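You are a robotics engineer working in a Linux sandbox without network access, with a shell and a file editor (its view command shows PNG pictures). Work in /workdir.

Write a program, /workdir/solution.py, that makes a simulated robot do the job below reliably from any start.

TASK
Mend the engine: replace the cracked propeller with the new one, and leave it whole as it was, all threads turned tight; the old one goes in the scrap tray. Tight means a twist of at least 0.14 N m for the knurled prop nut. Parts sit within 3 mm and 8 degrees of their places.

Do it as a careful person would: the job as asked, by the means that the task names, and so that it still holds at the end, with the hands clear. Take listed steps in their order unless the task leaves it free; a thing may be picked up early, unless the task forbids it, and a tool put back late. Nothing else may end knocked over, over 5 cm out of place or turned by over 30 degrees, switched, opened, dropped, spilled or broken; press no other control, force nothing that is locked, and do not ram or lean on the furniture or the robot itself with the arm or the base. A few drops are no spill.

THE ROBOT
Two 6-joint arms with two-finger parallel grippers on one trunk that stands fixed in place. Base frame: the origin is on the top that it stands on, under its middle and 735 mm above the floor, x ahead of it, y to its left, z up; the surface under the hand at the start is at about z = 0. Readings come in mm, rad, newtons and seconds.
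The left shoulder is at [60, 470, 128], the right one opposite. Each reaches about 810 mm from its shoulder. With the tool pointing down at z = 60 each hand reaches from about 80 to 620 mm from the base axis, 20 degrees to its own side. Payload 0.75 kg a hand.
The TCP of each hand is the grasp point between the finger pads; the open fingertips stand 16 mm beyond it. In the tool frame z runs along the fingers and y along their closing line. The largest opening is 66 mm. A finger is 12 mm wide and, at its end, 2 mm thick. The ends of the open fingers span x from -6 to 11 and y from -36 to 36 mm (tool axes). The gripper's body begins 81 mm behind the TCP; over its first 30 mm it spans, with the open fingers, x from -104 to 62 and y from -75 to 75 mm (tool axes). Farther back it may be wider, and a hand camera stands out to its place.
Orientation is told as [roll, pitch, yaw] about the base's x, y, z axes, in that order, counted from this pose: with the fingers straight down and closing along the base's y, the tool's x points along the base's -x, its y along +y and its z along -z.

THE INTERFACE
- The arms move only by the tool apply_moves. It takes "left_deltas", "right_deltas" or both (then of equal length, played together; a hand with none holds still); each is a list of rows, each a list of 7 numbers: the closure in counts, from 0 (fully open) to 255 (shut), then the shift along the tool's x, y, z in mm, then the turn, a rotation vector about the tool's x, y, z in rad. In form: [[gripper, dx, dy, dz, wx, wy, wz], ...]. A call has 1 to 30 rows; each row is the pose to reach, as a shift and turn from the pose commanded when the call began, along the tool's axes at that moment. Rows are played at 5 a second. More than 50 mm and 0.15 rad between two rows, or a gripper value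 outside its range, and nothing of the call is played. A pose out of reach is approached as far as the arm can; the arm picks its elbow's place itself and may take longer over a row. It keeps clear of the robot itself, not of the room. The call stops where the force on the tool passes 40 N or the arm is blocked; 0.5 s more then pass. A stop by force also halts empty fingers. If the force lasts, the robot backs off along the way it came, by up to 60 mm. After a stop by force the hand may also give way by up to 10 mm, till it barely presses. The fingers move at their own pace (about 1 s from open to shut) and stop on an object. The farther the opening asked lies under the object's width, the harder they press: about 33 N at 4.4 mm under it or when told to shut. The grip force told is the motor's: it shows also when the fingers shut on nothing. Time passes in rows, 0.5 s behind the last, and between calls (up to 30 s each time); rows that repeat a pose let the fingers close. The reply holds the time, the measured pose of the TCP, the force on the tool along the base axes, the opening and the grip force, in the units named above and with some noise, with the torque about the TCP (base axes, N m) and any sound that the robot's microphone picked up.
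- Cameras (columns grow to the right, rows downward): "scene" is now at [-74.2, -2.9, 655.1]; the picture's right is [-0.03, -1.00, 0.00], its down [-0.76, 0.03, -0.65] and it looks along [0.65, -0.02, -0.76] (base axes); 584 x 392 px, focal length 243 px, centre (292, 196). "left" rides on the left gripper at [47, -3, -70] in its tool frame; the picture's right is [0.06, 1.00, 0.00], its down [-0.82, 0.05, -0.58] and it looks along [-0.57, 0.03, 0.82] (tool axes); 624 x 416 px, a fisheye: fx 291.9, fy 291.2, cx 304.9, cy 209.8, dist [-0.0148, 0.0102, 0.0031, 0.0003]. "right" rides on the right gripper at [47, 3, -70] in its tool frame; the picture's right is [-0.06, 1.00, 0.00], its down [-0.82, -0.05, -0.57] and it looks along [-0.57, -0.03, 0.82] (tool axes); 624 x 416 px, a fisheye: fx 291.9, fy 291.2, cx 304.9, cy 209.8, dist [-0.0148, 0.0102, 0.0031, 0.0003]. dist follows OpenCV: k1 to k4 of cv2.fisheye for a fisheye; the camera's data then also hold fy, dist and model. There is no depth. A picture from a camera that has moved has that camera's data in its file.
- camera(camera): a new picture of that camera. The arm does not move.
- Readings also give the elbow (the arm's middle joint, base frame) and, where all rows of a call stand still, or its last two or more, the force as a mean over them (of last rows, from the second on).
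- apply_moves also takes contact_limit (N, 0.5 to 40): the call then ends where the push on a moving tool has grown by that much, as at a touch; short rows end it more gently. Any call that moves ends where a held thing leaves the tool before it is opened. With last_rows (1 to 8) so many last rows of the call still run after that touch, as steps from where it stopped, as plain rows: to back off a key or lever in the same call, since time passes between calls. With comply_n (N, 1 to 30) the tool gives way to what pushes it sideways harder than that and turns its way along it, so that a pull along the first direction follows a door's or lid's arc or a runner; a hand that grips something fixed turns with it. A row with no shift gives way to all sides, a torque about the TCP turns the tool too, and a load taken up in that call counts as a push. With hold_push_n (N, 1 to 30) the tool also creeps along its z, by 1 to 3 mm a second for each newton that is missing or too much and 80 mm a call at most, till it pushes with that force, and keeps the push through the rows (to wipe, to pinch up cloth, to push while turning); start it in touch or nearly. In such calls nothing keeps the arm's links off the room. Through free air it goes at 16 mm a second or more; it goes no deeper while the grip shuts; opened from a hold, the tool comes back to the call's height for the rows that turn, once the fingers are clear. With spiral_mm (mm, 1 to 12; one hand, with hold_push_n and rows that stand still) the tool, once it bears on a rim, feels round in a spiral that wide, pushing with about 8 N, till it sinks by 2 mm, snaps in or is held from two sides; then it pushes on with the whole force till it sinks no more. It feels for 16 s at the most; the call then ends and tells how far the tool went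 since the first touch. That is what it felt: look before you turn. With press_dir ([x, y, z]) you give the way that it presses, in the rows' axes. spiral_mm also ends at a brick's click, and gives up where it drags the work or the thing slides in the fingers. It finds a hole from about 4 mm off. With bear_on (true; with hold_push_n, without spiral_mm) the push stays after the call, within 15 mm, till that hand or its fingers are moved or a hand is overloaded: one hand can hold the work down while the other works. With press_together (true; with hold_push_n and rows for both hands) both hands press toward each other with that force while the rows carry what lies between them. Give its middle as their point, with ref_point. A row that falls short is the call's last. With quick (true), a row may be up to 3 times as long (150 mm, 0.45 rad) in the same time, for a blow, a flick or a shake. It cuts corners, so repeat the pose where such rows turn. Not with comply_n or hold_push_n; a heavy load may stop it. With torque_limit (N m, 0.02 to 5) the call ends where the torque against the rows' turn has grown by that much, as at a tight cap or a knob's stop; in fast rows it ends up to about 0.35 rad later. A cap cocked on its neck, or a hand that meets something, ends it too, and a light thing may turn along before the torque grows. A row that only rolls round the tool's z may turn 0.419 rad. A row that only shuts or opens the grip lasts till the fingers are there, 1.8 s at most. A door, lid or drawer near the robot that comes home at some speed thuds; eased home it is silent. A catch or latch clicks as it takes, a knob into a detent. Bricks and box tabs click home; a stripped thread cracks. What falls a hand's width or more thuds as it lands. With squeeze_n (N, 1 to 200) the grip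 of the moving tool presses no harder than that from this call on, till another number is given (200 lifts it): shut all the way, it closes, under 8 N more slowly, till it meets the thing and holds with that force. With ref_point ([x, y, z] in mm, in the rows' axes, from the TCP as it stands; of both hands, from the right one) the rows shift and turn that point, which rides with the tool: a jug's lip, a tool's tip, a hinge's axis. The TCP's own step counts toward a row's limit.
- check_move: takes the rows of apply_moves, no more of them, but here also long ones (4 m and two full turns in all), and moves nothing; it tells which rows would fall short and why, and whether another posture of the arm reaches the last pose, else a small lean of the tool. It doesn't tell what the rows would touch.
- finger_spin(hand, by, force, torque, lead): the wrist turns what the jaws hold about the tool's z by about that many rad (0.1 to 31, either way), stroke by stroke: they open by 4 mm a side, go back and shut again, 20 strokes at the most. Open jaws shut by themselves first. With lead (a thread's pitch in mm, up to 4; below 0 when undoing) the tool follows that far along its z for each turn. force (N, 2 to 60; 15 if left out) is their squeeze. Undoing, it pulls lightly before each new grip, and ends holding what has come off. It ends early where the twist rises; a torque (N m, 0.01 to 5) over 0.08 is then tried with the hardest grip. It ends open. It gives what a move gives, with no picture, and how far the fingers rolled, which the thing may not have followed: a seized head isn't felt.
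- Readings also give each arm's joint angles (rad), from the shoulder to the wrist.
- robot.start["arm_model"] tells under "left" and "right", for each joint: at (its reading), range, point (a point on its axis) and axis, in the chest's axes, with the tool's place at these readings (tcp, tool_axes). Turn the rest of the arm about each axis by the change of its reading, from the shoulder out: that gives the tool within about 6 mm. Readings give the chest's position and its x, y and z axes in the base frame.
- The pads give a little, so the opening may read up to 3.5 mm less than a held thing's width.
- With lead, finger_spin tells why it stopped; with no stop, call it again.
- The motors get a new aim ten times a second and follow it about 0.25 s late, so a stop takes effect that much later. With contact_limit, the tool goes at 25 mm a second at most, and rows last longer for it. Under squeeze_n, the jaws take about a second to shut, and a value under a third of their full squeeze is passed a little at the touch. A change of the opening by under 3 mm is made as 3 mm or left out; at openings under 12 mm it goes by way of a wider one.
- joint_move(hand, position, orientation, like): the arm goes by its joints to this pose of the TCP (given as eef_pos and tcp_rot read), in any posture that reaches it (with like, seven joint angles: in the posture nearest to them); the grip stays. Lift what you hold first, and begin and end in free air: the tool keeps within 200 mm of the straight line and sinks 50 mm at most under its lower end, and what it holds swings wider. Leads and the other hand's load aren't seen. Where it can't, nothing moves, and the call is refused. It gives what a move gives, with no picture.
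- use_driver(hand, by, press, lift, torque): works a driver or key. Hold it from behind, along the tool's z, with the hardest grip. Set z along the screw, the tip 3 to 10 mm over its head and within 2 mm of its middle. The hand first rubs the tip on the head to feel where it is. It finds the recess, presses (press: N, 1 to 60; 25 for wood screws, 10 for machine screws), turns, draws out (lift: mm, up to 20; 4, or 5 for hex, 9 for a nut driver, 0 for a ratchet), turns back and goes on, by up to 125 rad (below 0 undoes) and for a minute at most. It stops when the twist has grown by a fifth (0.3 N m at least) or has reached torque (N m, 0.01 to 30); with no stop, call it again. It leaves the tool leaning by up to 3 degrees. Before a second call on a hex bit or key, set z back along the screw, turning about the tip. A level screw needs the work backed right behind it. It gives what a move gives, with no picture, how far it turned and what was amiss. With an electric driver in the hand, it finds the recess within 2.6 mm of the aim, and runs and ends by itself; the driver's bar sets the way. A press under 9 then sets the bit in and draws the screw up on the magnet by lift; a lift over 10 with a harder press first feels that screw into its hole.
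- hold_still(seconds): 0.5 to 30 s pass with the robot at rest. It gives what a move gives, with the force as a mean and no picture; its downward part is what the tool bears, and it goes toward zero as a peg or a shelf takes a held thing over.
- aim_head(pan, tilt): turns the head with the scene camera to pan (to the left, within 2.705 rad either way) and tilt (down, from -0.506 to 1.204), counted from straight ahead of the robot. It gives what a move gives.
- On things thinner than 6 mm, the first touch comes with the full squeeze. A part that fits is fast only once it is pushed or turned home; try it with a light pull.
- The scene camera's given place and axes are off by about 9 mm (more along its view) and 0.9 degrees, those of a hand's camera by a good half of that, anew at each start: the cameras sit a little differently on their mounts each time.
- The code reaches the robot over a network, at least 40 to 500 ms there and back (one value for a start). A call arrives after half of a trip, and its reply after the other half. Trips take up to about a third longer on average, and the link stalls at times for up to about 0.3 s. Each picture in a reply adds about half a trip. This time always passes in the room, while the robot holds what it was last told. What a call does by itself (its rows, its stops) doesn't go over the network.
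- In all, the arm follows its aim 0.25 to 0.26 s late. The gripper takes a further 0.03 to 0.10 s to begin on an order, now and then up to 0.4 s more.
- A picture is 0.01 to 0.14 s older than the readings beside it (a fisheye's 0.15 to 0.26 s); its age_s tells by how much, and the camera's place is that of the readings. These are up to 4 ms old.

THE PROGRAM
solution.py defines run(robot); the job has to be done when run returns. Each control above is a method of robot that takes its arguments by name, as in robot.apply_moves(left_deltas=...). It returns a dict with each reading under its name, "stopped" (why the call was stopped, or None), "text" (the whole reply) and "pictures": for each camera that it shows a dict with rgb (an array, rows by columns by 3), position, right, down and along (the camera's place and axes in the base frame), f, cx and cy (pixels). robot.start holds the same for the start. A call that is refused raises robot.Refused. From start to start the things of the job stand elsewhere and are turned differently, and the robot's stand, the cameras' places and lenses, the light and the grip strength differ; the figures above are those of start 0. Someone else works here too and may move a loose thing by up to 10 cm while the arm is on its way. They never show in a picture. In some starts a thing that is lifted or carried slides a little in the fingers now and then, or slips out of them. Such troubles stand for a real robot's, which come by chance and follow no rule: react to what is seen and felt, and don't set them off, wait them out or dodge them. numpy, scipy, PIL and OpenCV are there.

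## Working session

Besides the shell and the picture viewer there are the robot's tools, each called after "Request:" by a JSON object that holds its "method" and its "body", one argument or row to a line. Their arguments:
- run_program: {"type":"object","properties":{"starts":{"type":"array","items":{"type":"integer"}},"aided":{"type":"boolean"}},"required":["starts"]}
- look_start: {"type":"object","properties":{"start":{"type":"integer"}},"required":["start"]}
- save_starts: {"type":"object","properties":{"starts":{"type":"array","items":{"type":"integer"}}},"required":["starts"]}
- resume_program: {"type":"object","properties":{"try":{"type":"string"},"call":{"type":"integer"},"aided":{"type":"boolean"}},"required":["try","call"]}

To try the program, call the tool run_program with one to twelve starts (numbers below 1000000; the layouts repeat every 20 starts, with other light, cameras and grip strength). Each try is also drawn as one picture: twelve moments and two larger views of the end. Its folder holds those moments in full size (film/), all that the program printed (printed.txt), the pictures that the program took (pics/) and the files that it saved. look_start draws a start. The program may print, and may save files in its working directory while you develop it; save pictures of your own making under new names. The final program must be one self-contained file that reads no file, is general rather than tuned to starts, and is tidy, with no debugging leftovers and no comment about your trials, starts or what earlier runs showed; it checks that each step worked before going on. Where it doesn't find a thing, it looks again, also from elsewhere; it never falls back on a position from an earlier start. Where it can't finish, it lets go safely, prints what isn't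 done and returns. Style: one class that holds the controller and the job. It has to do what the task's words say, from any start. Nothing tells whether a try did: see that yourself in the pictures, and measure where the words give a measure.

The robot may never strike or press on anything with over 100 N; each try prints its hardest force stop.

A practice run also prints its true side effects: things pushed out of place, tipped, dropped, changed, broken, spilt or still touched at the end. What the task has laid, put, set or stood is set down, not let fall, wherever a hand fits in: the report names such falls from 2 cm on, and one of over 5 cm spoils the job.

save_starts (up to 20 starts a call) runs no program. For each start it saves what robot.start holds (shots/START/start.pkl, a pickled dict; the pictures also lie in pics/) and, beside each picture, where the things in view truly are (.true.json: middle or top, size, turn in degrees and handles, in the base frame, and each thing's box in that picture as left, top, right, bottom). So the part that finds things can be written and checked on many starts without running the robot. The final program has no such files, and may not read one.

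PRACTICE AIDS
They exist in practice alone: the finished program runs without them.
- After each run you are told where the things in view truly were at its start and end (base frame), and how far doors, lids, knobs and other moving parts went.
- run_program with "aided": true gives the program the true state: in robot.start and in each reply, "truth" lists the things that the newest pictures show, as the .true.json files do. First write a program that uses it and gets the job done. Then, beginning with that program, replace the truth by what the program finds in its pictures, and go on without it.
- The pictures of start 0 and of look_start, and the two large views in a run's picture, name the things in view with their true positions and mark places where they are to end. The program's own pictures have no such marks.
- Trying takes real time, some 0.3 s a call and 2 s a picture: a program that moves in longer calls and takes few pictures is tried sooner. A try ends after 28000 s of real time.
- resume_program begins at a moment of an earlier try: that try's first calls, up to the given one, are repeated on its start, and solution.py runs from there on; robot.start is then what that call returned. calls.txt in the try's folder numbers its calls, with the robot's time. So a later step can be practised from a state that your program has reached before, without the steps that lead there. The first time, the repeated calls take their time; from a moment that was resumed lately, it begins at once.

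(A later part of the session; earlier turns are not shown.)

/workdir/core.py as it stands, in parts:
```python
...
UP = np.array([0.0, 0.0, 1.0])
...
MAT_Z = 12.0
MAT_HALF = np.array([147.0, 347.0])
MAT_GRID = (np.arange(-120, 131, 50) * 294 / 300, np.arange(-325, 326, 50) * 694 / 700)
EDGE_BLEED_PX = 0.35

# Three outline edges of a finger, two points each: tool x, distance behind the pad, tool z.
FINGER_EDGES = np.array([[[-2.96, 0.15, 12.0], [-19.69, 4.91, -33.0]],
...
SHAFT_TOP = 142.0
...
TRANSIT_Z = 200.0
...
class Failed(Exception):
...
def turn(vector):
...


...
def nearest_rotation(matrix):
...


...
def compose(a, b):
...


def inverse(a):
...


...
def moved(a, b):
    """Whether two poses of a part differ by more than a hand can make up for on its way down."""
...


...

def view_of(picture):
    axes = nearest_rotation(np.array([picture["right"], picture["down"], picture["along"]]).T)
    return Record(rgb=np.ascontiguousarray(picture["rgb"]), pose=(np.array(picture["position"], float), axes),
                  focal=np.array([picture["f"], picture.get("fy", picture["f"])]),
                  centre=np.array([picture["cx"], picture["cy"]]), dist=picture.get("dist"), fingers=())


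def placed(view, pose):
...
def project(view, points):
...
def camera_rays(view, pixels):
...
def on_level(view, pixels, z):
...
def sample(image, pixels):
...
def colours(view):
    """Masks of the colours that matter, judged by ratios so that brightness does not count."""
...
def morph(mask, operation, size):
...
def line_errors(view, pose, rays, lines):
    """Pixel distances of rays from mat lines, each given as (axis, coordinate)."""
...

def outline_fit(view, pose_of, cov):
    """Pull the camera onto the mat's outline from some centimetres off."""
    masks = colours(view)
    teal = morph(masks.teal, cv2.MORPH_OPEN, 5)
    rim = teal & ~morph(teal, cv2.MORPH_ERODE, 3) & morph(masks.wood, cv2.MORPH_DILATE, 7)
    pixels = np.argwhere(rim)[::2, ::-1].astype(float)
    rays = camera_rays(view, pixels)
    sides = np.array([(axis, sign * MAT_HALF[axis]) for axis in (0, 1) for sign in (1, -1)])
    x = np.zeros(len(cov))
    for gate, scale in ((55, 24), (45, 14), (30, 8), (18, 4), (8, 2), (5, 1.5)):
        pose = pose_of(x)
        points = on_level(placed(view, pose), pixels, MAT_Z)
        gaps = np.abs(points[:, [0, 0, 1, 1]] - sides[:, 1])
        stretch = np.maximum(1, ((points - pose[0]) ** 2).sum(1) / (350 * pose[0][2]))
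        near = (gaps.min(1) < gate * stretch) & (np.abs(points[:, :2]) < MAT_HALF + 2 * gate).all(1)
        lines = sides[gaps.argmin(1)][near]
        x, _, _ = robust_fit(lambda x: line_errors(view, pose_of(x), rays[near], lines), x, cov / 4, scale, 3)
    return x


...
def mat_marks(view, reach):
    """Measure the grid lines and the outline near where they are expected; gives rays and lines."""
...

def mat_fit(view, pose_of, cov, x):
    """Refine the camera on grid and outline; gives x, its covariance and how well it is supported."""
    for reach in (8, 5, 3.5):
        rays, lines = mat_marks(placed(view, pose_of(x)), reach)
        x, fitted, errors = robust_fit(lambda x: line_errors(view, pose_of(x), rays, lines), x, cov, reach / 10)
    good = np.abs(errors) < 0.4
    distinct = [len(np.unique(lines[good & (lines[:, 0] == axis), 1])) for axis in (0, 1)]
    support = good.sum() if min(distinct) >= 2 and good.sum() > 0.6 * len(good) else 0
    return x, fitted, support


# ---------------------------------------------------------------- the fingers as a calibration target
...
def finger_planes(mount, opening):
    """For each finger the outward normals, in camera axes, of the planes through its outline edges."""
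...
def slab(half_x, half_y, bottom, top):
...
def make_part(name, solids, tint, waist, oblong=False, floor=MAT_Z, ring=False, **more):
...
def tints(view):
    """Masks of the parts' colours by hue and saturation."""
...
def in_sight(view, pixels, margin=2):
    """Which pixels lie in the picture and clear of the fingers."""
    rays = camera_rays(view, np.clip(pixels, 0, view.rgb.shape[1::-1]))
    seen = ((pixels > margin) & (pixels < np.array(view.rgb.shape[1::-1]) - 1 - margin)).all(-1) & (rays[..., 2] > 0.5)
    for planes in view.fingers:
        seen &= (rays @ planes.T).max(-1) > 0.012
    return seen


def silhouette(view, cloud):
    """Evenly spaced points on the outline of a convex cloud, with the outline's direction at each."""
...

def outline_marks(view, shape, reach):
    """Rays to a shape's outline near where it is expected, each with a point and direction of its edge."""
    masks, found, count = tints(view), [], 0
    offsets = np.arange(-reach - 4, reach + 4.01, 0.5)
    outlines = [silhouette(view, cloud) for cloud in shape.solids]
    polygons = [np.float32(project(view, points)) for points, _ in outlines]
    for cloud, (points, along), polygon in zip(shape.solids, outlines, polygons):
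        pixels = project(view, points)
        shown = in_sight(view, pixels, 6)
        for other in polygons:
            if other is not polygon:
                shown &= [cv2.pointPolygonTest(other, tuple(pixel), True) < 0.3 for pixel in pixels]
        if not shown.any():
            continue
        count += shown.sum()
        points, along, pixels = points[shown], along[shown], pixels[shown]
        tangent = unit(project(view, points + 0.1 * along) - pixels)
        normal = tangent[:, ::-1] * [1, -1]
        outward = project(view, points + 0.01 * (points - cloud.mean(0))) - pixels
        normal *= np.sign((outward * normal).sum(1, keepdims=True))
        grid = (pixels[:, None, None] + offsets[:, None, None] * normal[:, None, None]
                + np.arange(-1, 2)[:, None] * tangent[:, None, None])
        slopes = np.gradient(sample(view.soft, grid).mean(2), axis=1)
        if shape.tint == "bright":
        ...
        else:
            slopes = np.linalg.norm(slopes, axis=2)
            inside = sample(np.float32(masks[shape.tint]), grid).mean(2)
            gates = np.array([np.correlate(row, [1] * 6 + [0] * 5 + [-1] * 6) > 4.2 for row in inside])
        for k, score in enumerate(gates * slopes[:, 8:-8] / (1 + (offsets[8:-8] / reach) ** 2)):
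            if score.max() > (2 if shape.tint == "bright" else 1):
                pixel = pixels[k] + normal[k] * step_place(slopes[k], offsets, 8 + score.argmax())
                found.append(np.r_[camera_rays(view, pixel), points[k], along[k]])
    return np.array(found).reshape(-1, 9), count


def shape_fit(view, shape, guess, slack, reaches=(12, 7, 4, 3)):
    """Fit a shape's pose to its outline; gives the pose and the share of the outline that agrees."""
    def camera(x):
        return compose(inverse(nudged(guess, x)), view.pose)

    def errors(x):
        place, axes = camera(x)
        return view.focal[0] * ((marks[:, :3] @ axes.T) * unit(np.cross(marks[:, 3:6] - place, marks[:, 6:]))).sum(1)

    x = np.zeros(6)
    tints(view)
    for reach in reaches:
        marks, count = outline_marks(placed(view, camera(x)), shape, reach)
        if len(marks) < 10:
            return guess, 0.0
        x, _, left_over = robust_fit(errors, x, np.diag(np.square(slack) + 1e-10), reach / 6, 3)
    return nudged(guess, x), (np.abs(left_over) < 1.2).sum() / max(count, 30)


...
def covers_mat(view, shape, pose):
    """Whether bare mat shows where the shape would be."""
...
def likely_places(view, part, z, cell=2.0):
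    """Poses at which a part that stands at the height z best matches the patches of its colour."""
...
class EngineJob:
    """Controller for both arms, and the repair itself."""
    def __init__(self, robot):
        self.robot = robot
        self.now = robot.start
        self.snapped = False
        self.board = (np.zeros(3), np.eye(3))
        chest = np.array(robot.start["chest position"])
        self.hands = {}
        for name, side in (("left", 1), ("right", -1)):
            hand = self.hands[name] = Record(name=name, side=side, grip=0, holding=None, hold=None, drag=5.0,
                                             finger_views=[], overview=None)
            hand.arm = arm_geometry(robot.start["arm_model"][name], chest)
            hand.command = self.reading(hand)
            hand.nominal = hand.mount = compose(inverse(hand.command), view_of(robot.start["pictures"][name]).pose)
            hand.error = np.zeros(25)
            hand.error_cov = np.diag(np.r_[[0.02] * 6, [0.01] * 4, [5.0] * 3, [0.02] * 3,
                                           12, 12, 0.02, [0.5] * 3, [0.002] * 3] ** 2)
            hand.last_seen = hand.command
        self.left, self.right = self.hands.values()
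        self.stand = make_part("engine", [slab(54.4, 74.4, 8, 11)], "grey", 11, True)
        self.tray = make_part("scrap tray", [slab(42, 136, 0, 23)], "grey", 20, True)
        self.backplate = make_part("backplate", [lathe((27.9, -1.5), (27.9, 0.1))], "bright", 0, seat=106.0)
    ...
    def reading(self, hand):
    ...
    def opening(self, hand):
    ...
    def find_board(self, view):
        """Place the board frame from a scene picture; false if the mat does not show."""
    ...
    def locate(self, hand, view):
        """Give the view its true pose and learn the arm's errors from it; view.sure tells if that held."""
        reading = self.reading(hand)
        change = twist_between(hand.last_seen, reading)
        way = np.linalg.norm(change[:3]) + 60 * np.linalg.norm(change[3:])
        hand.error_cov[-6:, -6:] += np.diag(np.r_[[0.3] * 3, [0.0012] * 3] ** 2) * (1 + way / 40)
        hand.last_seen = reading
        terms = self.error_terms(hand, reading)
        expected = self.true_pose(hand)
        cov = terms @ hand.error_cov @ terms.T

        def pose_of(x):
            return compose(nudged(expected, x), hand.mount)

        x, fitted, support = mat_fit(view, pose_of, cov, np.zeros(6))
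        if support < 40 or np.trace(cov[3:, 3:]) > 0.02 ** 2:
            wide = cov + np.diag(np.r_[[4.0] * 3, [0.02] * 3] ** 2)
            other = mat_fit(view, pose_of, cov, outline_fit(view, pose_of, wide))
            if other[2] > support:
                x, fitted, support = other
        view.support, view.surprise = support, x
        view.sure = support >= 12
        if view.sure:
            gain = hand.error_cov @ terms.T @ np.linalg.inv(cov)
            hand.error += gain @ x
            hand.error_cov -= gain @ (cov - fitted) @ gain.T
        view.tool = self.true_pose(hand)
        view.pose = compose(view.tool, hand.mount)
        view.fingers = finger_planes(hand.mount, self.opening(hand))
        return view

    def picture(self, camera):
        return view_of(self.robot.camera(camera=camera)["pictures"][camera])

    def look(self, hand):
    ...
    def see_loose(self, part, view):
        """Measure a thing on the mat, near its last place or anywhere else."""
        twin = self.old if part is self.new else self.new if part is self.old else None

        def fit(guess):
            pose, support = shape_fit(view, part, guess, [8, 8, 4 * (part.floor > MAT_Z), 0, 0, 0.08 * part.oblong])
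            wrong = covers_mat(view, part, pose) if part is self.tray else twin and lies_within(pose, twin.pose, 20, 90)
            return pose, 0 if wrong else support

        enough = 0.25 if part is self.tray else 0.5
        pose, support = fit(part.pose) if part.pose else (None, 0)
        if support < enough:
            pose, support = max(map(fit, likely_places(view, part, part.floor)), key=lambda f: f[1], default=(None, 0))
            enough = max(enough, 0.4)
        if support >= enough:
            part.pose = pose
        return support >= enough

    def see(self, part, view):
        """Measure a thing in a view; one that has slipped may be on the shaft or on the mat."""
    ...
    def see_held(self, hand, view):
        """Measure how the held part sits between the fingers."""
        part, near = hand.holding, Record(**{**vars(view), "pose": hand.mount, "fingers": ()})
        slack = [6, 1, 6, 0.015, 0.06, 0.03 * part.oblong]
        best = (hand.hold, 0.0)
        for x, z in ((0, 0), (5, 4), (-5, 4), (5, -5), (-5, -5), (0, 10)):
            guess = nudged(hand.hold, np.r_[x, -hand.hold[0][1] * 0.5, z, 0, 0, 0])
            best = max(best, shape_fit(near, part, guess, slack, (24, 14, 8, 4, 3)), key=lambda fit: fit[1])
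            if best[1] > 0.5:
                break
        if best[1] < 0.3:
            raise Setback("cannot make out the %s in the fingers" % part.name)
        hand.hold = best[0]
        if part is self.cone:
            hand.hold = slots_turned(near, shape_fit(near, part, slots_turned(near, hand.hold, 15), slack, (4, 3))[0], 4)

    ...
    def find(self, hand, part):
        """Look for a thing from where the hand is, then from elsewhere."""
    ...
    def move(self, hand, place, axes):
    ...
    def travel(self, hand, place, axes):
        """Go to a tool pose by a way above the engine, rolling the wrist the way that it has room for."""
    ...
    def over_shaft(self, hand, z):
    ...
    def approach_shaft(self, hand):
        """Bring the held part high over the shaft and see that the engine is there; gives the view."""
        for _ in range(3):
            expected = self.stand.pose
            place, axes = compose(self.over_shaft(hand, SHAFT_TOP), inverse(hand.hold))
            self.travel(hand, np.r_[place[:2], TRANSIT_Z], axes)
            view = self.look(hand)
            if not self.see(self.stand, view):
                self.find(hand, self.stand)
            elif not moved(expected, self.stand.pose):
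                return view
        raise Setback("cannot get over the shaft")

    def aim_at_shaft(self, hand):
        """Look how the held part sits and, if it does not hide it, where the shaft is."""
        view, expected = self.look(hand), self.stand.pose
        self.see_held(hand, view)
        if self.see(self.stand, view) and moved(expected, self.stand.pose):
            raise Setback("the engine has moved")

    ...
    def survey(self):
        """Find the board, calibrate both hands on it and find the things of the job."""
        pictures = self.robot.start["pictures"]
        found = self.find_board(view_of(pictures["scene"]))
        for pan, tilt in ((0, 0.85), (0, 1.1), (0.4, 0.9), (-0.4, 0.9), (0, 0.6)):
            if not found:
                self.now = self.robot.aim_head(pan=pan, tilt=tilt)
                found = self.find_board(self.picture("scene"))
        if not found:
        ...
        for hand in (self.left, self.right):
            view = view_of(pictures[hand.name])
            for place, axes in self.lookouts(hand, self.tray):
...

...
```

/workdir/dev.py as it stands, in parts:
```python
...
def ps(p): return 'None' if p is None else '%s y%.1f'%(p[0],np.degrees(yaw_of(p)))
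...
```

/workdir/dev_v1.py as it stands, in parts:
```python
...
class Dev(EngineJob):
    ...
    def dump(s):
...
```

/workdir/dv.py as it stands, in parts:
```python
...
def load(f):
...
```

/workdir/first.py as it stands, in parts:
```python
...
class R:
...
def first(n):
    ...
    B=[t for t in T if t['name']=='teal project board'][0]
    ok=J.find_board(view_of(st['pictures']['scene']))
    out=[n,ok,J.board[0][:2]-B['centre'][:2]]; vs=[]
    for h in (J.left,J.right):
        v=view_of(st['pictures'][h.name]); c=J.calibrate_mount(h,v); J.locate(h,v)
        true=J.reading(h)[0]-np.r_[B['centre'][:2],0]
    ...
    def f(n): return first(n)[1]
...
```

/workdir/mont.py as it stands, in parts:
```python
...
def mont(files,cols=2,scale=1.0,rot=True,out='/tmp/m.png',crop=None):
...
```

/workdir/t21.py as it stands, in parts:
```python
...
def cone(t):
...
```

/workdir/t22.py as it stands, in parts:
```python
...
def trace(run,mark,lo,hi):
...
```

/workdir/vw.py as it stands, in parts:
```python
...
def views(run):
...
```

```bash
cd /workdir; python - <<'E'
s=open('core.py').read()
def rep(a,b,n=1):
    global s
    assert s.count(a)==n,(a,s.count(a)); s=s.replace(a,b)
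rep('''EDGE_BLEED_PX = 0.35
''','''EDGE_BLEED_PX = 0.35
WARM_WHITE = np.array([1.055, 1.0, 0.9])
''')
rep('''def view_of(picture):
    axes = nearest_rotation(np.array([picture["right"], picture["down"], picture["along"]]).T)
    return Record(rgb=np.ascontiguousarray(picture["rgb"]), pose=(np.array(picture["position"], float), axes),
                  focal=np.array([picture["f"], picture.get("fy", picture["f"])]),
''','''def white_balance(rgb):
    """Gains that take a camera's colour cast away, judged by the pale things in its picture."""
    pixels = cv2.blur(np.ascontiguousarray(rgb), (5, 5)).reshape(-1, 3).astype(float)
    low, high = pixels.min(1), pixels.max(1)
    pale = pixels[(low > 0.72 * high) & (low > 90) & (high < 245)]
    return np.clip(WARM_WHITE / np.median(pale / pale[:, 1:2], 0), 0.8, 1.25) if len(pale) > 2000 else np.ones(3)


def view_of(picture, gains):
    axes = nearest_rotation(np.array([picture["right"], picture["down"], picture["along"]]).T)
    return Record(rgb=np.ascontiguousarray(np.clip(picture["rgb"] * gains + 0.5, 0, 255), np.uint8),
                  pose=(np.array(picture["position"], float), axes),
                  focal=np.array([picture["f"], picture.get("fy", picture["f"])]),
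''')
rep('''def outline_fit(view, pose_of, cov):
    """Pull the camera onto the mat's outline from some centimetres off."""
    masks = colours(view)
    teal = morph(masks.teal, cv2.MORPH_OPEN, 5)
    rim = teal & ~morph(teal, cv2.MORPH_ERODE, 3) & morph(masks.wood, cv2.MORPH_DILATE, 7)
    pixels = np.argwhere(rim)[::2, ::-1].astype(float)
    rays = camera_rays(view, pixels)
''','''def mat_rim(view):
    """Pixels where the mat meets the table: next to wood, and on the convex hull of the large teal patches."""
    masks = colours(view)
    _, labels, stats, _ = cv2.connectedComponentsWithStats(np.uint8(morph(masks.teal, cv2.MORPH_OPEN, 5)))
    teal = (labels > 0) & (stats[labels, cv2.CC_STAT_AREA] > 600)
    rows, columns = np.nonzero(teal & ~morph(teal, cv2.MORPH_ERODE, 3))
    pixels = np.c_[columns, rows].astype(float)
    if len(pixels) < 50:
        return pixels
    points = np.float32(on_level(view, pixels, MAT_Z)[:, :2])
    hull = cv2.convexHull(points)
    outermost = np.array([cv2.pointPolygonTest(hull, tuple(point), True) < 5 for point in points])
    return pixels[outermost & morph(masks.wood, cv2.MORPH_DILATE, 7)[rows, columns]]


def outline_fit(view, pose_of, cov):
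    """Pull the camera onto the mat's outline from some centimetres off."""
    pixels = mat_rim(placed(view, pose_of(np.zeros(6))))[::2]
    rays = camera_rays(view, pixels)
''')
rep("((55, 24), (45, 14), (30, 8), (18, 4), (8, 2), (5, 1.5))","((90, 40), (55, 20), (30, 8), (18, 4), (8, 2), (5, 1.5))")
rep('''        self.board = (np.zeros(3), np.eye(3))
''','''        self.board = (np.zeros(3), np.eye(3))
        self.gains = {name: white_balance(picture["rgb"]) for name, picture in robot.start["pictures"].items()}
''')
rep('''view_of(robot.start["pictures"][name]).pose)''','''self.first_picture(name).pose)''')
rep('''    def picture(self, camera):
        return view_of(self.robot.camera(camera=camera)["pictures"][camera])
''','''    def first_picture(self, camera):
        return view_of(self.robot.start["pictures"][camera], self.gains[camera])

    def picture(self, camera):
        return view_of(self.robot.camera(camera=camera)["pictures"][camera], self.gains[camera])
''')
rep('''        pictures = self.robot.start["pictures"]
        found = self.find_board(view_of(pictures["scene"]))''','''        found = self.find_board(self.first_picture("scene"))''')
rep('''view = view_of(pictures[hand.name])''','''view = self.first_picture(hand.name)''')
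open('core.py','w').write(s)
s=open('first.py').read()
rep("view_of(st['pictures']['scene'])","J.first_picture('scene')")
rep("view_of(st['pictures'][h.name])","J.first_picture(h.name)")
open('first.py','w').write(s)
E
python first.py
```

```text
[[ 23.   74.2 100.  109.  125. ]
 [ 72.  102.9 112.  121.  138. ]]
board err [30.  23.5] tool err [ 9.2 18.4  3.9]
12 True [-3.3  5.7] l True 23 [ 6.3 -1.   0.2] r True 103 [ 0.4  1.7 -0.7]
131 True [12.8 -1.8] l True 34 [ 0.3 -2.6  2.2] r True 129 [1.  3.6 1.4]
132 True [14.7 -9.2] l True 37 [ 8.2 -0.5 -1.2] r True 110 [ 0.1  1.9 -0.6]
135 True [-16.6  -1.2] l True 41 [-0.2 -1.4  3.1] r True 130 [ 2.6 -1.9 -0.2]
```

```bash
cd /workdir; python - <<'E'
from first import *
ims=[]
for n,k in ((12,0),(131,0),(132,0),(135,0)):
    J,o,vs=first(n); v=vs[k]
    im=v.rgb[...,::-1].copy()
    rays,lines=mat_marks(v,3.5); e=line_errors(v,v.pose,rays,lines)
    for p,x in zip(project(v,v.pose[0]+rays@v.pose[1].T),e): cv2.circle(im,(int(p[0]),int(p[1])),2,(0,255,0) if abs(x)<0.4 else (0,0,255),-1)
    print(n,len(e),(abs(e)<0.4).sum(),v.surprise[:3],np.degrees(v.surprise[3:]))
    P=np.array([(x,y,12) for x in np.linspace(-147,147,30) for y in (-347,347)]+[(x,y,12) for y in np.linspace(-347,347,70) for x in (-147,147)])
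    for p in project(v,P): cv2.circle(im,(int(p[0]),int(p[1])),1,(255,0,255),-1)
    im=np.ascontiguousarray(im[::-1,::-1]); cv2.putText(im,str(n),(3,16),0,0.6,(0,255,255),2); ims.append(im)
mont(ims,2)
E
```

```text
12 25 24 [-4.1  5.8  0.2] [-0.5 -1.8 -2.1]
131 37 36 [12.3 -4.3  2.2] [-3.6 -0.3 -0.3]
132 39 38 [18.  -9.2 -1.2] [-0.5 -1.3 -2.3]
135 45 43 [-11.7  -3.    3.1] [-1.9 -1.3 -2.5]
```

View /tmp/m.png

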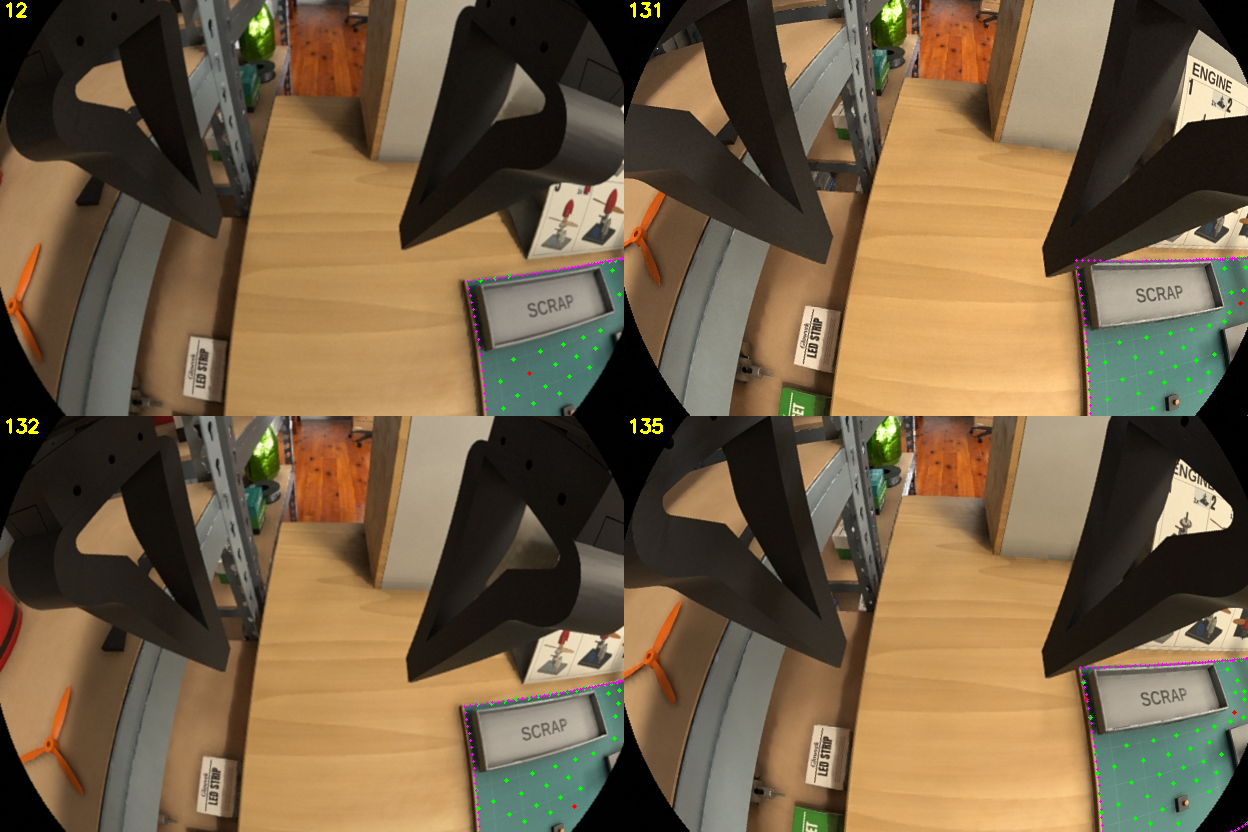

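```bash
cd /workdir; cat > tray.py <<'E'
from vw import *
import glob
T=make_part("scrap tray", [slab(42, 136, 0, 23)], "grey", 20, True)
for r in ['24:23','24:19','24:18','24:27','24:30','23:5']:
    V=views(r); L=[(i,v) for i,v in enumerate(V) if v.hand=='left'][1:]
    for i,v in L[:6]:
        true=(np.array([90,205.,12]),np.eye(3))
        p,s=shape_fit(v,T,true,[8,8,0,0,0,.08])
        m,c=outline_marks(placed(v,compose(inverse(p),v.pose)),T,3)
        print(r,i,v.holding and 'H','true',ps(p),'%.2f'%s,len(m),c,'| cands',[(ps(f[0]),round(f[1],2),covers_mat(v,T,f[0])) for f in (shape_fit(v,T,g,[8,8,0,0,0,.08]) for g in likely_places(v,T,12))][:3])
E
python tray.py | sed 's/np.float64//g; s/np.False_/F/g; s/np.True_/T/g; s/  */ /g' | cut -c1-230 | head -24
python - <<'E'
import sys; sys.path.insert(0,'/workdir')
from vw import *
T=make_part("scrap tray", [slab(42, 136, 0, 23)], "grey", 20, True)
ims=[]
for r,i in (('24:23',26),('24:19',29)):
    v=views(r)[i]; p,s=shape_fit(v,T,(np.array([90,205.,12]),np.eye(3)),[8,8,0,0,0,.08]); pv=placed(v,compose(inverse(p),v.pose))
    im=v.rgb[...,::-1].copy(); g=tints(v)['grey']; im[g&~morph(g,cv2.MORPH_ERODE,3)]=(255,255,0)
    im=cv2.resize(im,None,fx=2,fy=2)
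    for q in project(pv,silhouette(pv,T.solids[0])[0]): cv2.circle(im,(int(2*q[0]+1),int(2*q[1]+1)),2,(255,0,255),-1)
    m,c=outline_marks(pv,T,3)
    for q in project(pv,pv.pose[0]+m[:,:3]@pv.pose[1].T): cv2.circle(im,(int(2*q[0]+1),int(2*q[1]+1)),2,(0,255,0),-1)
    ims.append(np.ascontiguousarray(im[::-1,::-1][:,350:950]))
mont(ims,2)
E
```

```text
24:23 26 None true [ 90.3 209.1 12. ] y0.1 0.75 104 119 | cands [('[ 90.2 200.4 12. ] y0.2', (0.73), F), ('[ 90.2 276. 12. ] y-0.2', (0.48), F), ('[ 90.1 122. 12. ] y0.2', (0.52), T)]
24:23 27 None true [ 90. 205. 12.] y0.0 0.00 9 9 | cands []
24:23 28 H true [ 90. 205. 12.] y0.0 0.00 0 0 | cands []
24:23 29 H true [ 90. 199.9 12. ] y-0.7 0.43 53 92 | cands [('[ 90. 199.9 12. ] y-0.6', (0.43), F)]
24:23 30 H true [ 90. 205. 12.] y0.0 0.00 0 0 | cands []
24:23 31 H true [ 90.1 200.4 12. ] y-0.7 0.40 52 91 | cands [('[ 90.1 200.3 12. ] y-0.7', (0.4), F)]
24:19 26 None true [ 90.1 209.1 12. ] y0.1 0.80 103 120 | cands [('[ 90.1 200.4 12. ] y0.0', (0.78), F), ('[ 90. 276. 12.] y0.1', (0.51), F), ('[ 90.1 124. 12. ] y0.0', (0.6), T)]
24:19 27 None true [ 89.8 205. 12. ] y-0.1 0.43 14 14 | cands []
24:19 28 H true [ 90.3 209.1 12. ] y0.1 0.58 55 81 | cands [('[ 90.3 202.1 12. ] y0.1', (0.52), F), ('[89.6 71.8 12. ] y-0.5', (0.58), F)]
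24:19 29 H true [ 90.3 209.2 12. ] y0.1 0.59 55 81 | cands [('[ 90.3 201.7 12. ] y0.1', (0.56), F), ('[89.7 71.7 12. ] y-0.4', (0.56), F)]
24:19 30 None true [ 83.8 205. 12. ] y0.4 1.00 48 48 | cands [('[ 83.8 204. 12. ] y0.4', (0.98), F), ('[ 84.3 132. 12. ] y0.4', (0.71), F)]
24:18 26 None true [ 90.3 208.8 12. ] y0.1 0.78 107 120 | cands [('[ 90.3 201.9 12. ] y0.2', (0.67), F), ('[ 90. 276. 12.] y0.2', (0.48), F), ('[ 90.6 120. 12. ] y0.3', (0.55), T)]
24:18 27 None true [ 90.1 205. 12. ] y0.2 0.67 21 21 | cands []
24:18 28 H true [ 90. 205. 12.] y0.0 0.00 0 0 | cands []
24:18 29 H true [ 90. 205. 12.] y0.0 0.00 0 0 | cands []
24:18 30 H true [ 94.8 204.8 12. ] y-2.4 0.47 20 20 | cands []
24:18 31 H true [ 88.6 207.8 12. ] y0.8 0.81 66 67 | cands [('[ 88.6 207.8 12. ] y0.8', (0.81), F), ('[90.6 86. 12. ] y1.1', (0.62), T)]
24:27 26 None true [ 90.1 202. 12. ] y0.1 0.72 118 120 | cands [('[ 90. 201.7 12. ] y0.0', (0.73), F), ('[ 90. 276. 12.] y-0.0', (0.48), F), ('[ 90.2 130. 12. ] y0.2', (0.52), T)]
24:27 27 None true [ 89.8 205. 12. ] y-0.0 0.50 15 15 | cands []
24:27 28 H true [ 90.3 209.5 12. ] y-0.1 0.57 56 83 | cands [('[ 90.3 209.6 12. ] y-0.1', (0.57), F)]
24:27 29 H true [ 90.5 208.9 12. ] y-0.1 0.62 56 82 | cands [('[ 90.5 209. 12. ] y-0.1', (0.66), F)]
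24:27 30 None true [ 88.2 200.7 12. ] y0.1 0.86 58 59 | cands [('[ 88.2 200.7 12. ] y0.1', (0.86), F)]
24:30 26 None true [ 90.3 202.3 12. ] y-0.0 0.84 109 111 | cands [('[ 90.3 209.2 12. ] y-0.1', (0.85), F), ('[ 90.4 278. 12. ] y-0.0', (0.49), F), ('[ 90.2 124. 12. ] y-0.2', (0.59), T)]
24:30 27 None true [ 90. 205. 12.] y0.0 0.00 0 0 | cands []
```

View /tmp/m.png

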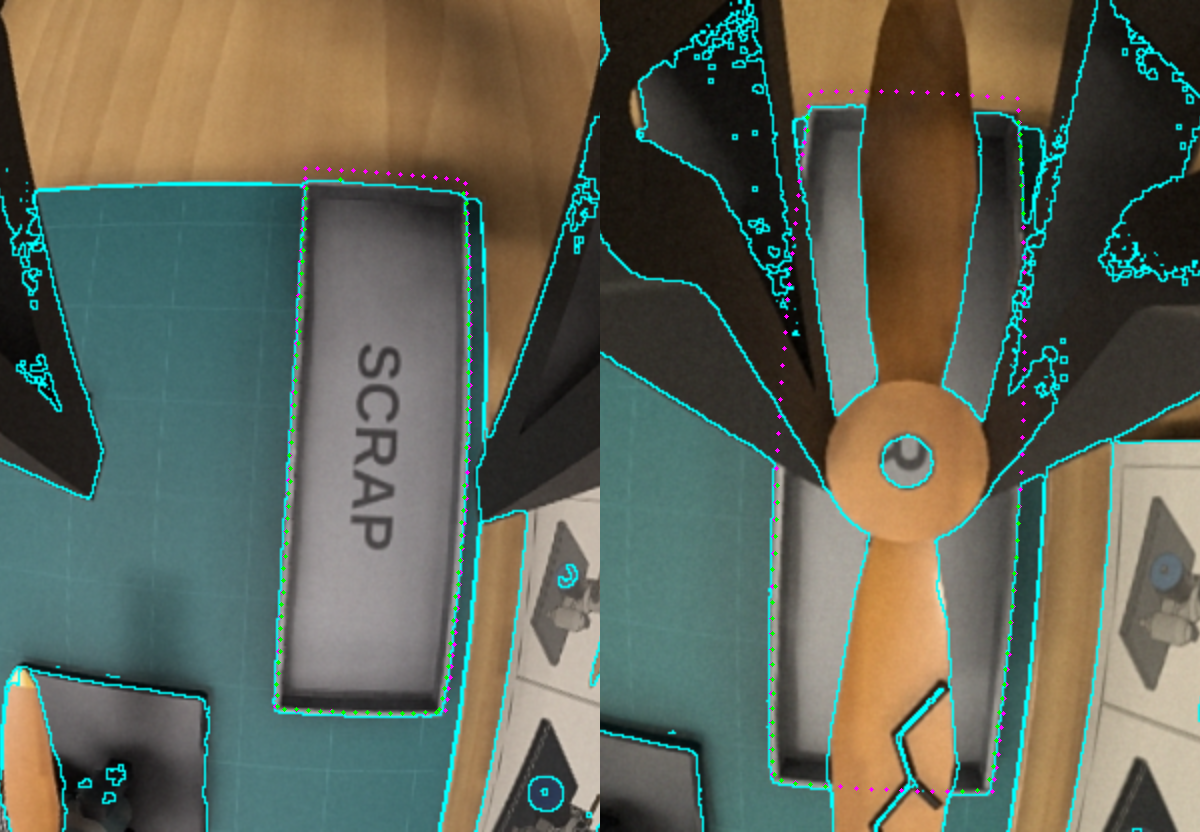

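```bash
cd /workdir; cat > jumps.py <<'E'
import sys,glob,re,numpy as np
# things that jumped while lying on the mat
for r in sys.argv[1:]:
  for d in sorted(glob.glob('runs/%03d_*'%int(r))):
    last={}; step=''
    try: L=open(d+'/dev.txt').read().split('\n')
    except: continue
    for l in L:
        if l.startswith('=='): step=l.split()[1]
        m=re.match(r'\s*TRUE #(\d+) (.*) \[(.*)\]',l)
        if m:
            v=np.array(m[3].split(),float); p=last.get(m[2]); last[m[2]]=v
            if p is not None and abs(p[2]-v[2])<2 and v[2]<25 and np.hypot(*(p-v)[:2])>12: print(d[5:],step,m[1],m[2],p,v)
E
python jumps.py 21 22 23 24; python slides.py 24 | head -20
```

```text
023_start14 s8 499 knurled prop nut [   0. -240.   12.  -45.    1.] [  52. -288.   12.  -49.    0.]
023_start14 s8 500 knurled prop nut [  52. -288.   12.  -49.    0.] [  73. -307.   12.  -47.    0.]
17 [] {'s7op nut': np.float64(5.0)}
18 [] {'s4peller': np.float64(39.0)}
19 [] {}
20 [] {}
21 [] {}
22 [] {}
23 [] {'s4peller': np.float64(36.0)}
24 [] {'s4peller': np.float64(37.0)}
26 [] {'s4peller': np.float64(30.0)}
27 [] {}
30 [] {}
36 [] {}
```

```bash
cd /workdir; cat > ed.py <<'E'
class Ed:
    def __init__(s,f='/workdir/core.py'): s.f=f; s.s=open(f).read()
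    def __call__(s,a,b,n=1):
        assert s.s.count(a)==n,(a,s.s.count(a)); s.s=s.s.replace(a,b)
    def between(s,a,b,new):
        assert s.s.count(a)==1,(a,s.s.count(a)); i=s.s.index(a); j=s.s.index(b,i); s.s=s.s[:i]+new+s.s[j:]
    def save(s): open(s.f,'w').write(s.s)
E
python - <<'E'
import sys; sys.path.insert(0,'/workdir')
from ed import Ed
rep=Ed()
rep('slab(42, 136, 0, 23)','slab(42, 132, 0, 23)')
rep('dist=picture.get("dist"), fingers=())','dist=picture.get("dist"), fingers=(), hidden=None)')
rep('''    """Which pixels lie in the picture and clear of the fingers."""''','''    """Which pixels lie in the picture, clear of the fingers and of what they hold."""''')
rep('''        seen &= (rays @ planes.T).max(-1) > 0.012
    return seen
''','''        seen &= (rays @ planes.T).max(-1) > 0.012
    return seen if view.hidden is None else seen & (sample(view.hidden, pixels) == 0)
''')
rep('''def outline_marks(view, shape, reach):
    """Rays to a shape's outline near where it is expected, each with a point and direction of its edge."""
    masks, found, count = tints(view), [], 0
''','''def hidden_by(view, shape, pose):
    """Mask of the pixels that a shape covers, with a margin."""
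    view, mask = placed(view, compose(inverse(pose), view.pose)), np.zeros(view.rgb.shape[:2], np.uint8)
    for cloud in shape.solids:
        cv2.fillPoly(mask, [np.int32(project(view, silhouette(view, cloud)[0]).round())], 1)
    return np.float32(morph(mask, cv2.MORPH_DILATE, 9))


def outline_marks(view, shape, reach):
    """Rays to a shape's outline near where it is expected, each with a point and direction of its edge.

    Also gives how many of the outline's points are in sight, and how many it has in all.
    """
    masks, found, count, total = tints(view), [], 0, 0
''')
rep('''        shown = in_sight(view, pixels, 6)
        for other in polygons:
            if other is not polygon:
                shown &= [cv2.pointPolygonTest(other, tuple(pixel), True) < 0.3 for pixel in pixels]
        if not shown.any():
            continue
        count += shown.sum()
''','''        outer = np.ones(len(pixels), bool)
        for other in polygons:
            if other is not polygon:
                outer &= [cv2.pointPolygonTest(other, tuple(pixel), True) < 0.3 for pixel in pixels]
        shown = outer & in_sight(view, pixels, 6)
        count, total = count + shown.sum(), total + outer.sum()
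        if not shown.any():
            continue
''')
rep("    return np.array(found).reshape(-1, 9), count\n","    return np.array(found).reshape(-1, 9), count, total\n")
rep('''def shape_fit(view, shape, guess, slack, reaches=(12, 7, 4, 3)):
    """Fit a shape's pose to its outline; gives the pose and the share of the outline that agrees."""''',
'''def shape_fit(view, shape, guess, slack, reaches=(12, 7, 4, 3), due=0.3):
    """Fit a shape's pose to its outline; gives the pose and the share of the outline in sight that agrees.

    Where less than the share due of the outline is in sight, what is missing counts as not agreeing.
    """''')
rep("marks, count = outline_marks(","marks, count, total = outline_marks(")
rep(".sum() / max(count, 30)",".sum() / max(count, due * total, 30)")
rep('''        def fit(guess):
            pose, support = shape_fit(view, part, guess, [8, 8, 4 * (part.floor > MAT_Z), 0, 0, 0.08 * part.oblong])
''','''        def fit(guess, due=0.75):
            slack = [8, 8, 4 * (part.floor > MAT_Z), 0, 0, 0.08 * part.oblong]
            pose, support = shape_fit(view, part, guess, slack, due=due)
''')
rep('''        enough = 0.25 if part is self.tray else 0.5
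        pose, support = fit(part.pose) if part.pose else (None, 0)
        if support < enough:
            pose, support = max(map(fit, likely_places(view, part, part.floor)), key=lambda f: f[1], default=(None, 0))
            enough = max(enough, 0.4)
        if support >= enough:
            part.pose = pose
        return support >= enough
''','''        pose, support = fit(part.pose, 0.3) if part.pose else (None, 0)
        if support < 0.5:
            pose, support = max(map(fit, likely_places(view, part, part.floor)), key=lambda f: f[1], default=(None, 0))
        if support >= 0.5:
            part.pose = pose
        return support >= 0.5
''')
rep('''"pose": hand.mount, "fingers": ()})''','''"pose": hand.mount, "fingers": (), "hidden": None})''')
rep('''        view.fingers = finger_planes(hand.mount, self.opening(hand))
''','''        view.fingers = finger_planes(hand.mount, self.opening(hand))
        if hand.holding:
            view.hidden = hidden_by(view, hand.holding, compose(view.tool, hand.hold))
''')
# first lock needs the outline on both axes
rep('''def mat_fit(view, pose_of, cov, x):
    """Refine the camera on grid and outline; gives x, its covariance and how well it is supported."""''',
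'''def mat_fit(view, pose_of, cov, x, anchor):
    """Refine the camera on grid and outline; gives x, its covariance and how well it is supported.

    With anchor, the outline has to agree along both axes, since the grid alone also fits a whole cell off.
    """''')
rep('''    good = np.abs(errors) < 0.4
    distinct = [len(np.unique(lines[good & (lines[:, 0] == axis), 1])) for axis in (0, 1)]
    support = good.sum() if min(distinct) >= 2 and good.sum() > 0.6 * len(good) else 0
    return x, fitted, support
''','''    good = np.abs(errors) < 0.4
    met = [lines[good & (lines[:, 0] == axis), 1] for axis in (0, 1)]
    spread = all(len(np.unique(places)) >= 2 for places in met)
    anchored = all((np.abs(places) == half).sum() >= 3 for places, half in zip(met, MAT_HALF))
    return x, fitted, good.sum() if spread and good.sum() > 0.6 * len(good) and (anchored or not anchor) else 0
''')
rep('''        x, fitted, support = mat_fit(view, pose_of, cov, np.zeros(6))
        if support < 40 or np.trace(cov[3:, 3:]) > 0.02 ** 2:
            wide = cov + np.diag(np.r_[[4.0] * 3, [0.02] * 3] ** 2)
            other = mat_fit(view, pose_of, cov, outline_fit(view, pose_of, wide))
''','''        x, fitted, support = mat_fit(view, pose_of, cov, np.zeros(6), first)
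        if support < 40 or np.trace(cov[3:, 3:]) > 0.02 ** 2:
            wide = cov + np.diag(np.r_[[4.0] * 3, [0.02] * 3] ** 2)
            other = mat_fit(view, pose_of, cov, outline_fit(view, pose_of, wide), first)
''')
rep('''        reading = self.reading(hand)
        change = twist''','''        reading, first = self.reading(hand), not hand.error.any()
        change = twist''')
rep("view.sure = support >= 12","view.sure = support >= (50 if first else 12)")
rep('''        """Bring the held part high over the shaft and see that the engine is there; gives the view."""
        for _ in range(3):
            expected = self.stand.pose
            place, axes = compose(self.over_shaft(hand, SHAFT_TOP), inverse(hand.hold))
            self.travel(hand, np.r_[place[:2], TRANSIT_Z], axes)
            view = self.look(hand)
            if not self.see(self.stand, view):
                self.find(hand, self.stand)
            elif not moved(expected, self.stand.pose):
                return view
''','''        """Bring the held part high over the shaft and see that the engine is there; gives the view.

        A wide part would hide the engine, so with one the hand looks from a little beyond the shaft.
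        """
        beyond = max(0, hand.holding.width - 30)
        for _ in range(3):
            expected = self.stand.pose
            place, axes = compose(self.over_shaft(hand, SHAFT_TOP), inverse(hand.hold))
            place = np.r_[place[:2], TRANSIT_Z]
            self.travel(hand, place - beyond * axes[:, 0], axes)
            view = self.look(hand)
            if not self.see(self.stand, view):
                self.find(hand, self.stand)
            elif not moved(expected, self.stand.pose):
                if beyond:
                    self.move(hand, place, axes)
                return view
''')
rep.save()
E
python first.py
cat > reg.py <<'E'
# offline regression: re-run see() on saved views with the present code; compare with the logged result
from vw import *
import glob,re
from multiprocessing import Pool
def one(d):
    V=pickle.load(open(d+'/views.pkl','rb')); st=pickle.load(open('shots/0/start.pkl','rb'))
    class R: start=st; Refused=Exception
    J=EngineJob(R); P={p.name:p for p in J.parts+[J.stand,J.tray]}; out=[]
    L=open(d+'/dev.txt').read().split('\n'); step=''; i=None
    G={h:white_balance([v for v in V if v.hand==h][0].rgb) for h in ('left','right')}
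    for l in L:
        if l.startswith('=='): step=l.split()[1]
        m=re.match(r'  view(\d+)',l)
        if m: i=int(m[1])
        m=re.match(r'   see (.*) (True|False) (?:\[(.*?)\] y(\S+)|None) ?(\| stand)?',l)
        if m and m[1] in sys.argv[2].split(','):
            v=V[i]; v=Record(**{k:x for k,x in vars(v).items() if k not in('tints','soft')}); v.hidden=None
            v.rgb=np.uint8(np.clip(v.rgb*G[v.hand]+.5,0,255))
            if v.holding: v.hidden=hidden_by(v,P[v.holding],compose(v.tool,v.hold))
            part=P[m[1]]; J.stand.pose=v.stand; J.cone.mounted=step in('s0','s1') or (step=='s9' and not v.holding and m[5]!=None)
            part.mounted=bool(m[5]); old=m[3] and np.array(m[3].split(),float)
            if part is J.tray: part.pose=(np.array([90,205.,12]),np.eye(3)) if v.holding else None
            elif part is not J.stand: part.pose=None if old is None else (old+[2,-2,0]*np.array(not m[5]),turn(UP*np.radians(float(m[4]))))
            r=J.see(part,v)
            dev=np.abs(part.pose[0]-old).max() if r and old is not None else 0
            out.append((d[5:],step,i,m[1],v.holding,m[2]=='True',r,dev,ps(part.pose)))
    return out
if __name__=='__main__':
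    D=[d for r in sys.argv[1].split(',') for d in sorted(glob.glob('runs/%03d_*'%int(r)))]
    with Pool(2) as p: O=sum(p.map(one,D),[])
    pickle.dump(O,open('/tmp/reg.pkl','wb'))
    from collections import Counter
    for k,c in sorted(Counter((o[3],str(o[4]),o[5],o[6],bool(o[7]>1)) for o in O).items()): print(k,c)
E
python reg.py 23,24 "scrap tray,engine"
```

```text
[[  0.   74.2 100.  109.  125. ]
 [ 72.  102.9 112.  121.  138. ]]
board err [30.  23.5] tool err [12.  18.4  3.9]
12 True [-3.3  5.7] l True 0 [10.4 -6.8 -0. ] r True 103 [ 0.4  1.7 -0.7]
131 True [12.8 -1.8] l True 34 [-12.    1.8   0. ] r True 129 [1.  3.6 1.4]
132 True [14.7 -9.2] l True 0 [-9.8  8.7  0. ] r True 110 [ 0.1  1.9 -0.6]
135 True [-16.6  -1.2] l True 41 [11.5  1.5  0. ] r True 130 [ 2.6 -1.9 -0.2]
('engine', 'None', True, True, False) 24
('engine', 'new propeller', True, True, False) 70
('engine', 'prop nut', True, True, False) 73
('engine', 'spinner cone', False, False, False) 36
('engine', 'spinner cone', False, True, False) 31
('engine', 'spinner cone', True, True, False) 34
('engine', 'spinner cone', True, True, True) 1
('engine', 'washer', True, True, False) 69
('scrap tray', 'None', False, False, False) 4
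('scrap tray', 'None', True, True, True) 24
('scrap tray', 'cracked propeller', False, False, False) 6
('scrap tray', 'cracked propeller', False, True, True) 1
('scrap tray', 'cracked propeller', True, True, True) 34
```

```bash
cd /workdir; python - <<'E'
import pickle,numpy as np
O=pickle.load(open('/tmp/reg.pkl','rb'))
print([(o[0],o[2],o[8]) for o in O if o[3]=='scrap tray' and o[6] and np.abs(np.array(o[8][1:].split(']')[0].split(),float)-[90,205,12]).max()>4])
print([(o[0],o[2],round(o[7],1)) for o in O if o[3]=='engine' and o[7]>0.7])
E
cat > fp.py <<'E'
# global search on all views: list finds that are far from every true place of that thing
from vw import *
import glob,re
from multiprocessing import Pool
def one(d):
    V=pickle.load(open(d+'/views.pkl','rb')); st=pickle.load(open('shots/0/start.pkl','rb'))
    class R: start=st; Refused=Exception
    J=EngineJob(R); P={p.name:p for p in J.parts+[J.stand,J.tray]}; out=[]
    L=open(d+'/dev.txt').read().split('\n'); T={}; at={}
    for l in L:
        m=re.match(r'\s*TRUE #(\d+) (.*) \[(.*)\]',l)
        if m: T[m[2]]=np.array(m[3].split(),float)
        m=re.match(r'  view(\d+)',l)
        if m: at[int(m[1])]=dict(T)
    G={h:white_balance([v for v in V if v.hand==h][0].rgb) for h in ('left','right')}
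    names={'engine':'engine stand','washer':'prop washer','prop nut':'knurled prop nut'}
    for i,v in list(enumerate(V))[2::int(sys.argv[3])]:
        if not v.sure: continue
        v=Record(**{k:x for k,x in vars(v).items() if k not in('tints','soft')}); v.hidden=None
        v.rgb=np.uint8(np.clip(v.rgb*G[v.hand]+.5,0,255))
        if v.holding: v.hidden=hidden_by(v,P[v.holding],compose(v.tool,v.hold))
        for name in sys.argv[2].split(','):
            if name==v.holding: continue
            part=P[name]; t=at[i].get(names.get(name,name)); cone=at[i].get('spinner cone')
            for p in P.values(): p.pose=None; p.mounted=False
            J.cone.mounted=cone is not None and abs(cone[2]-106)<3
            if part is not J.stand: J.stand.pose=v.stand
            if J.see(part,v):
                ts=[at[i].get(n) for n in('new propeller','cracked propeller')] if 'prop' in name and 'nut' not in name else [t]
                e=min(np.hypot(*(part.pose[0]-t[:3])[:2]) if t is not None else 99 for t in ts)
                out.append((name,d[5:],i,e,ps(part.pose),t))
    return out
if __name__=='__main__':
    D=[d for r in sys.argv[1].split(',') for d in sorted(glob.glob('runs/%03d_*'%int(r)))]
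    D=[d for d in D if d[5:] not in('023_start16','024_start36')]
    with Pool(2) as p: O=sum(p.map(one,D),[])
    for name in sys.argv[2].split(','):
        o=[x for x in O if x[0]==name]; bad=[x for x in o if x[3]>6]
        print(name,'found',len(o),'wrong',len(bad))
        for x in bad[:6]: print('   ',*x[1:3],*x[4:])
E
time python fp.py 24 "scrap tray,engine,new propeller,spinner cone,washer,prop nut" 3
```

```text
[('024_start36', 30, '[ 41.3 190.   12. ] y0.1')]
[('023_start10', 3, np.float64(0.9)), ('023_start13', 3, np.float64(0.8)), ('023_start16', 65, np.float64(313.1))]
scrap tray found 72 wrong 2
    024_start20 2 [ 93.5 203.1  12. ] y0.1 [ 88. 206.  12.   1.   0.]
    024_start23 2 [ 93.2 203.   12. ] y-0.1 [ 86. 206.  12.   1.   0.]
engine found 130 wrong 0
new propeller found 51 wrong 7
    024_start17 11 [ 141.  -145.    19.8] y2.7 [  70. -220.   20.    0.    0.]
    024_start17 14 [ 140.5 -141.3   20.6] y2.6 [  70. -220.   20.    0.    0.]
    024_start17 17 [ 142.5 -145.3   18.8] y2.8 [  70. -220.   20.    0.    0.]
    024_start17 20 [ 142.2 -144.2   19. ] y2.6 [  70. -220.   20.    0.    0.]
    024_start20 65 [ 84.3 194.   20.9] y0.3 [-42.  -5. 109.   1.   0.]
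    024_start30 11 [ 127.6 -118.    23.9] y-4.2 [  70. -220.   20.    0.    0.]
spinner cone found 83 wrong 0
washer found 13 wrong 0
prop nut found 37 wrong 2
    024_start18 59 [-84.2 189.1  12. ] y0.0 [-43.  -7. 129.  60.   0.]
    024_start23 8 [-43.5 163.4  12. ] y0.0 [-42.  -4. 126.   1.   0.]
real	3m18.321s
user	5m49.097s
sys	0m7.931s
```

```bash
cd /workdir; python - <<'E'
from vw import *
st=pickle.load(open('shots/0/start.pkl','rb'))
class R: start=st; Refused=Exception
J=EngineJob(R); ims=[]
for r,i,part,p,y in (('24:17',11,J.new,[141,-145,19.8],2.7),('24:30',11,J.new,[127.6,-118,23.9],-4.2),('24:18',59,J.nut,[-84.2,189.1,12],0),('24:23',8,J.nut,[-43.5,163.4,12],0)):
    v=views(r)[i]; v.hidden=None; im=v.rgb[...,::-1].copy(); pv=placed(v,compose(inverse((np.array(p,float),turn(UP*np.radians(y)))),v.pose))
    for c in part.solids:
        for q in project(pv,silhouette(pv,c)[0]): cv2.circle(im,(int(q[0]+.5),int(q[1]+.5)),1,(255,0,255),-1)
    ims.append(np.ascontiguousarray(im[::-1,::-1]))
mont(ims,2)
E
```

```text
(no output)
```

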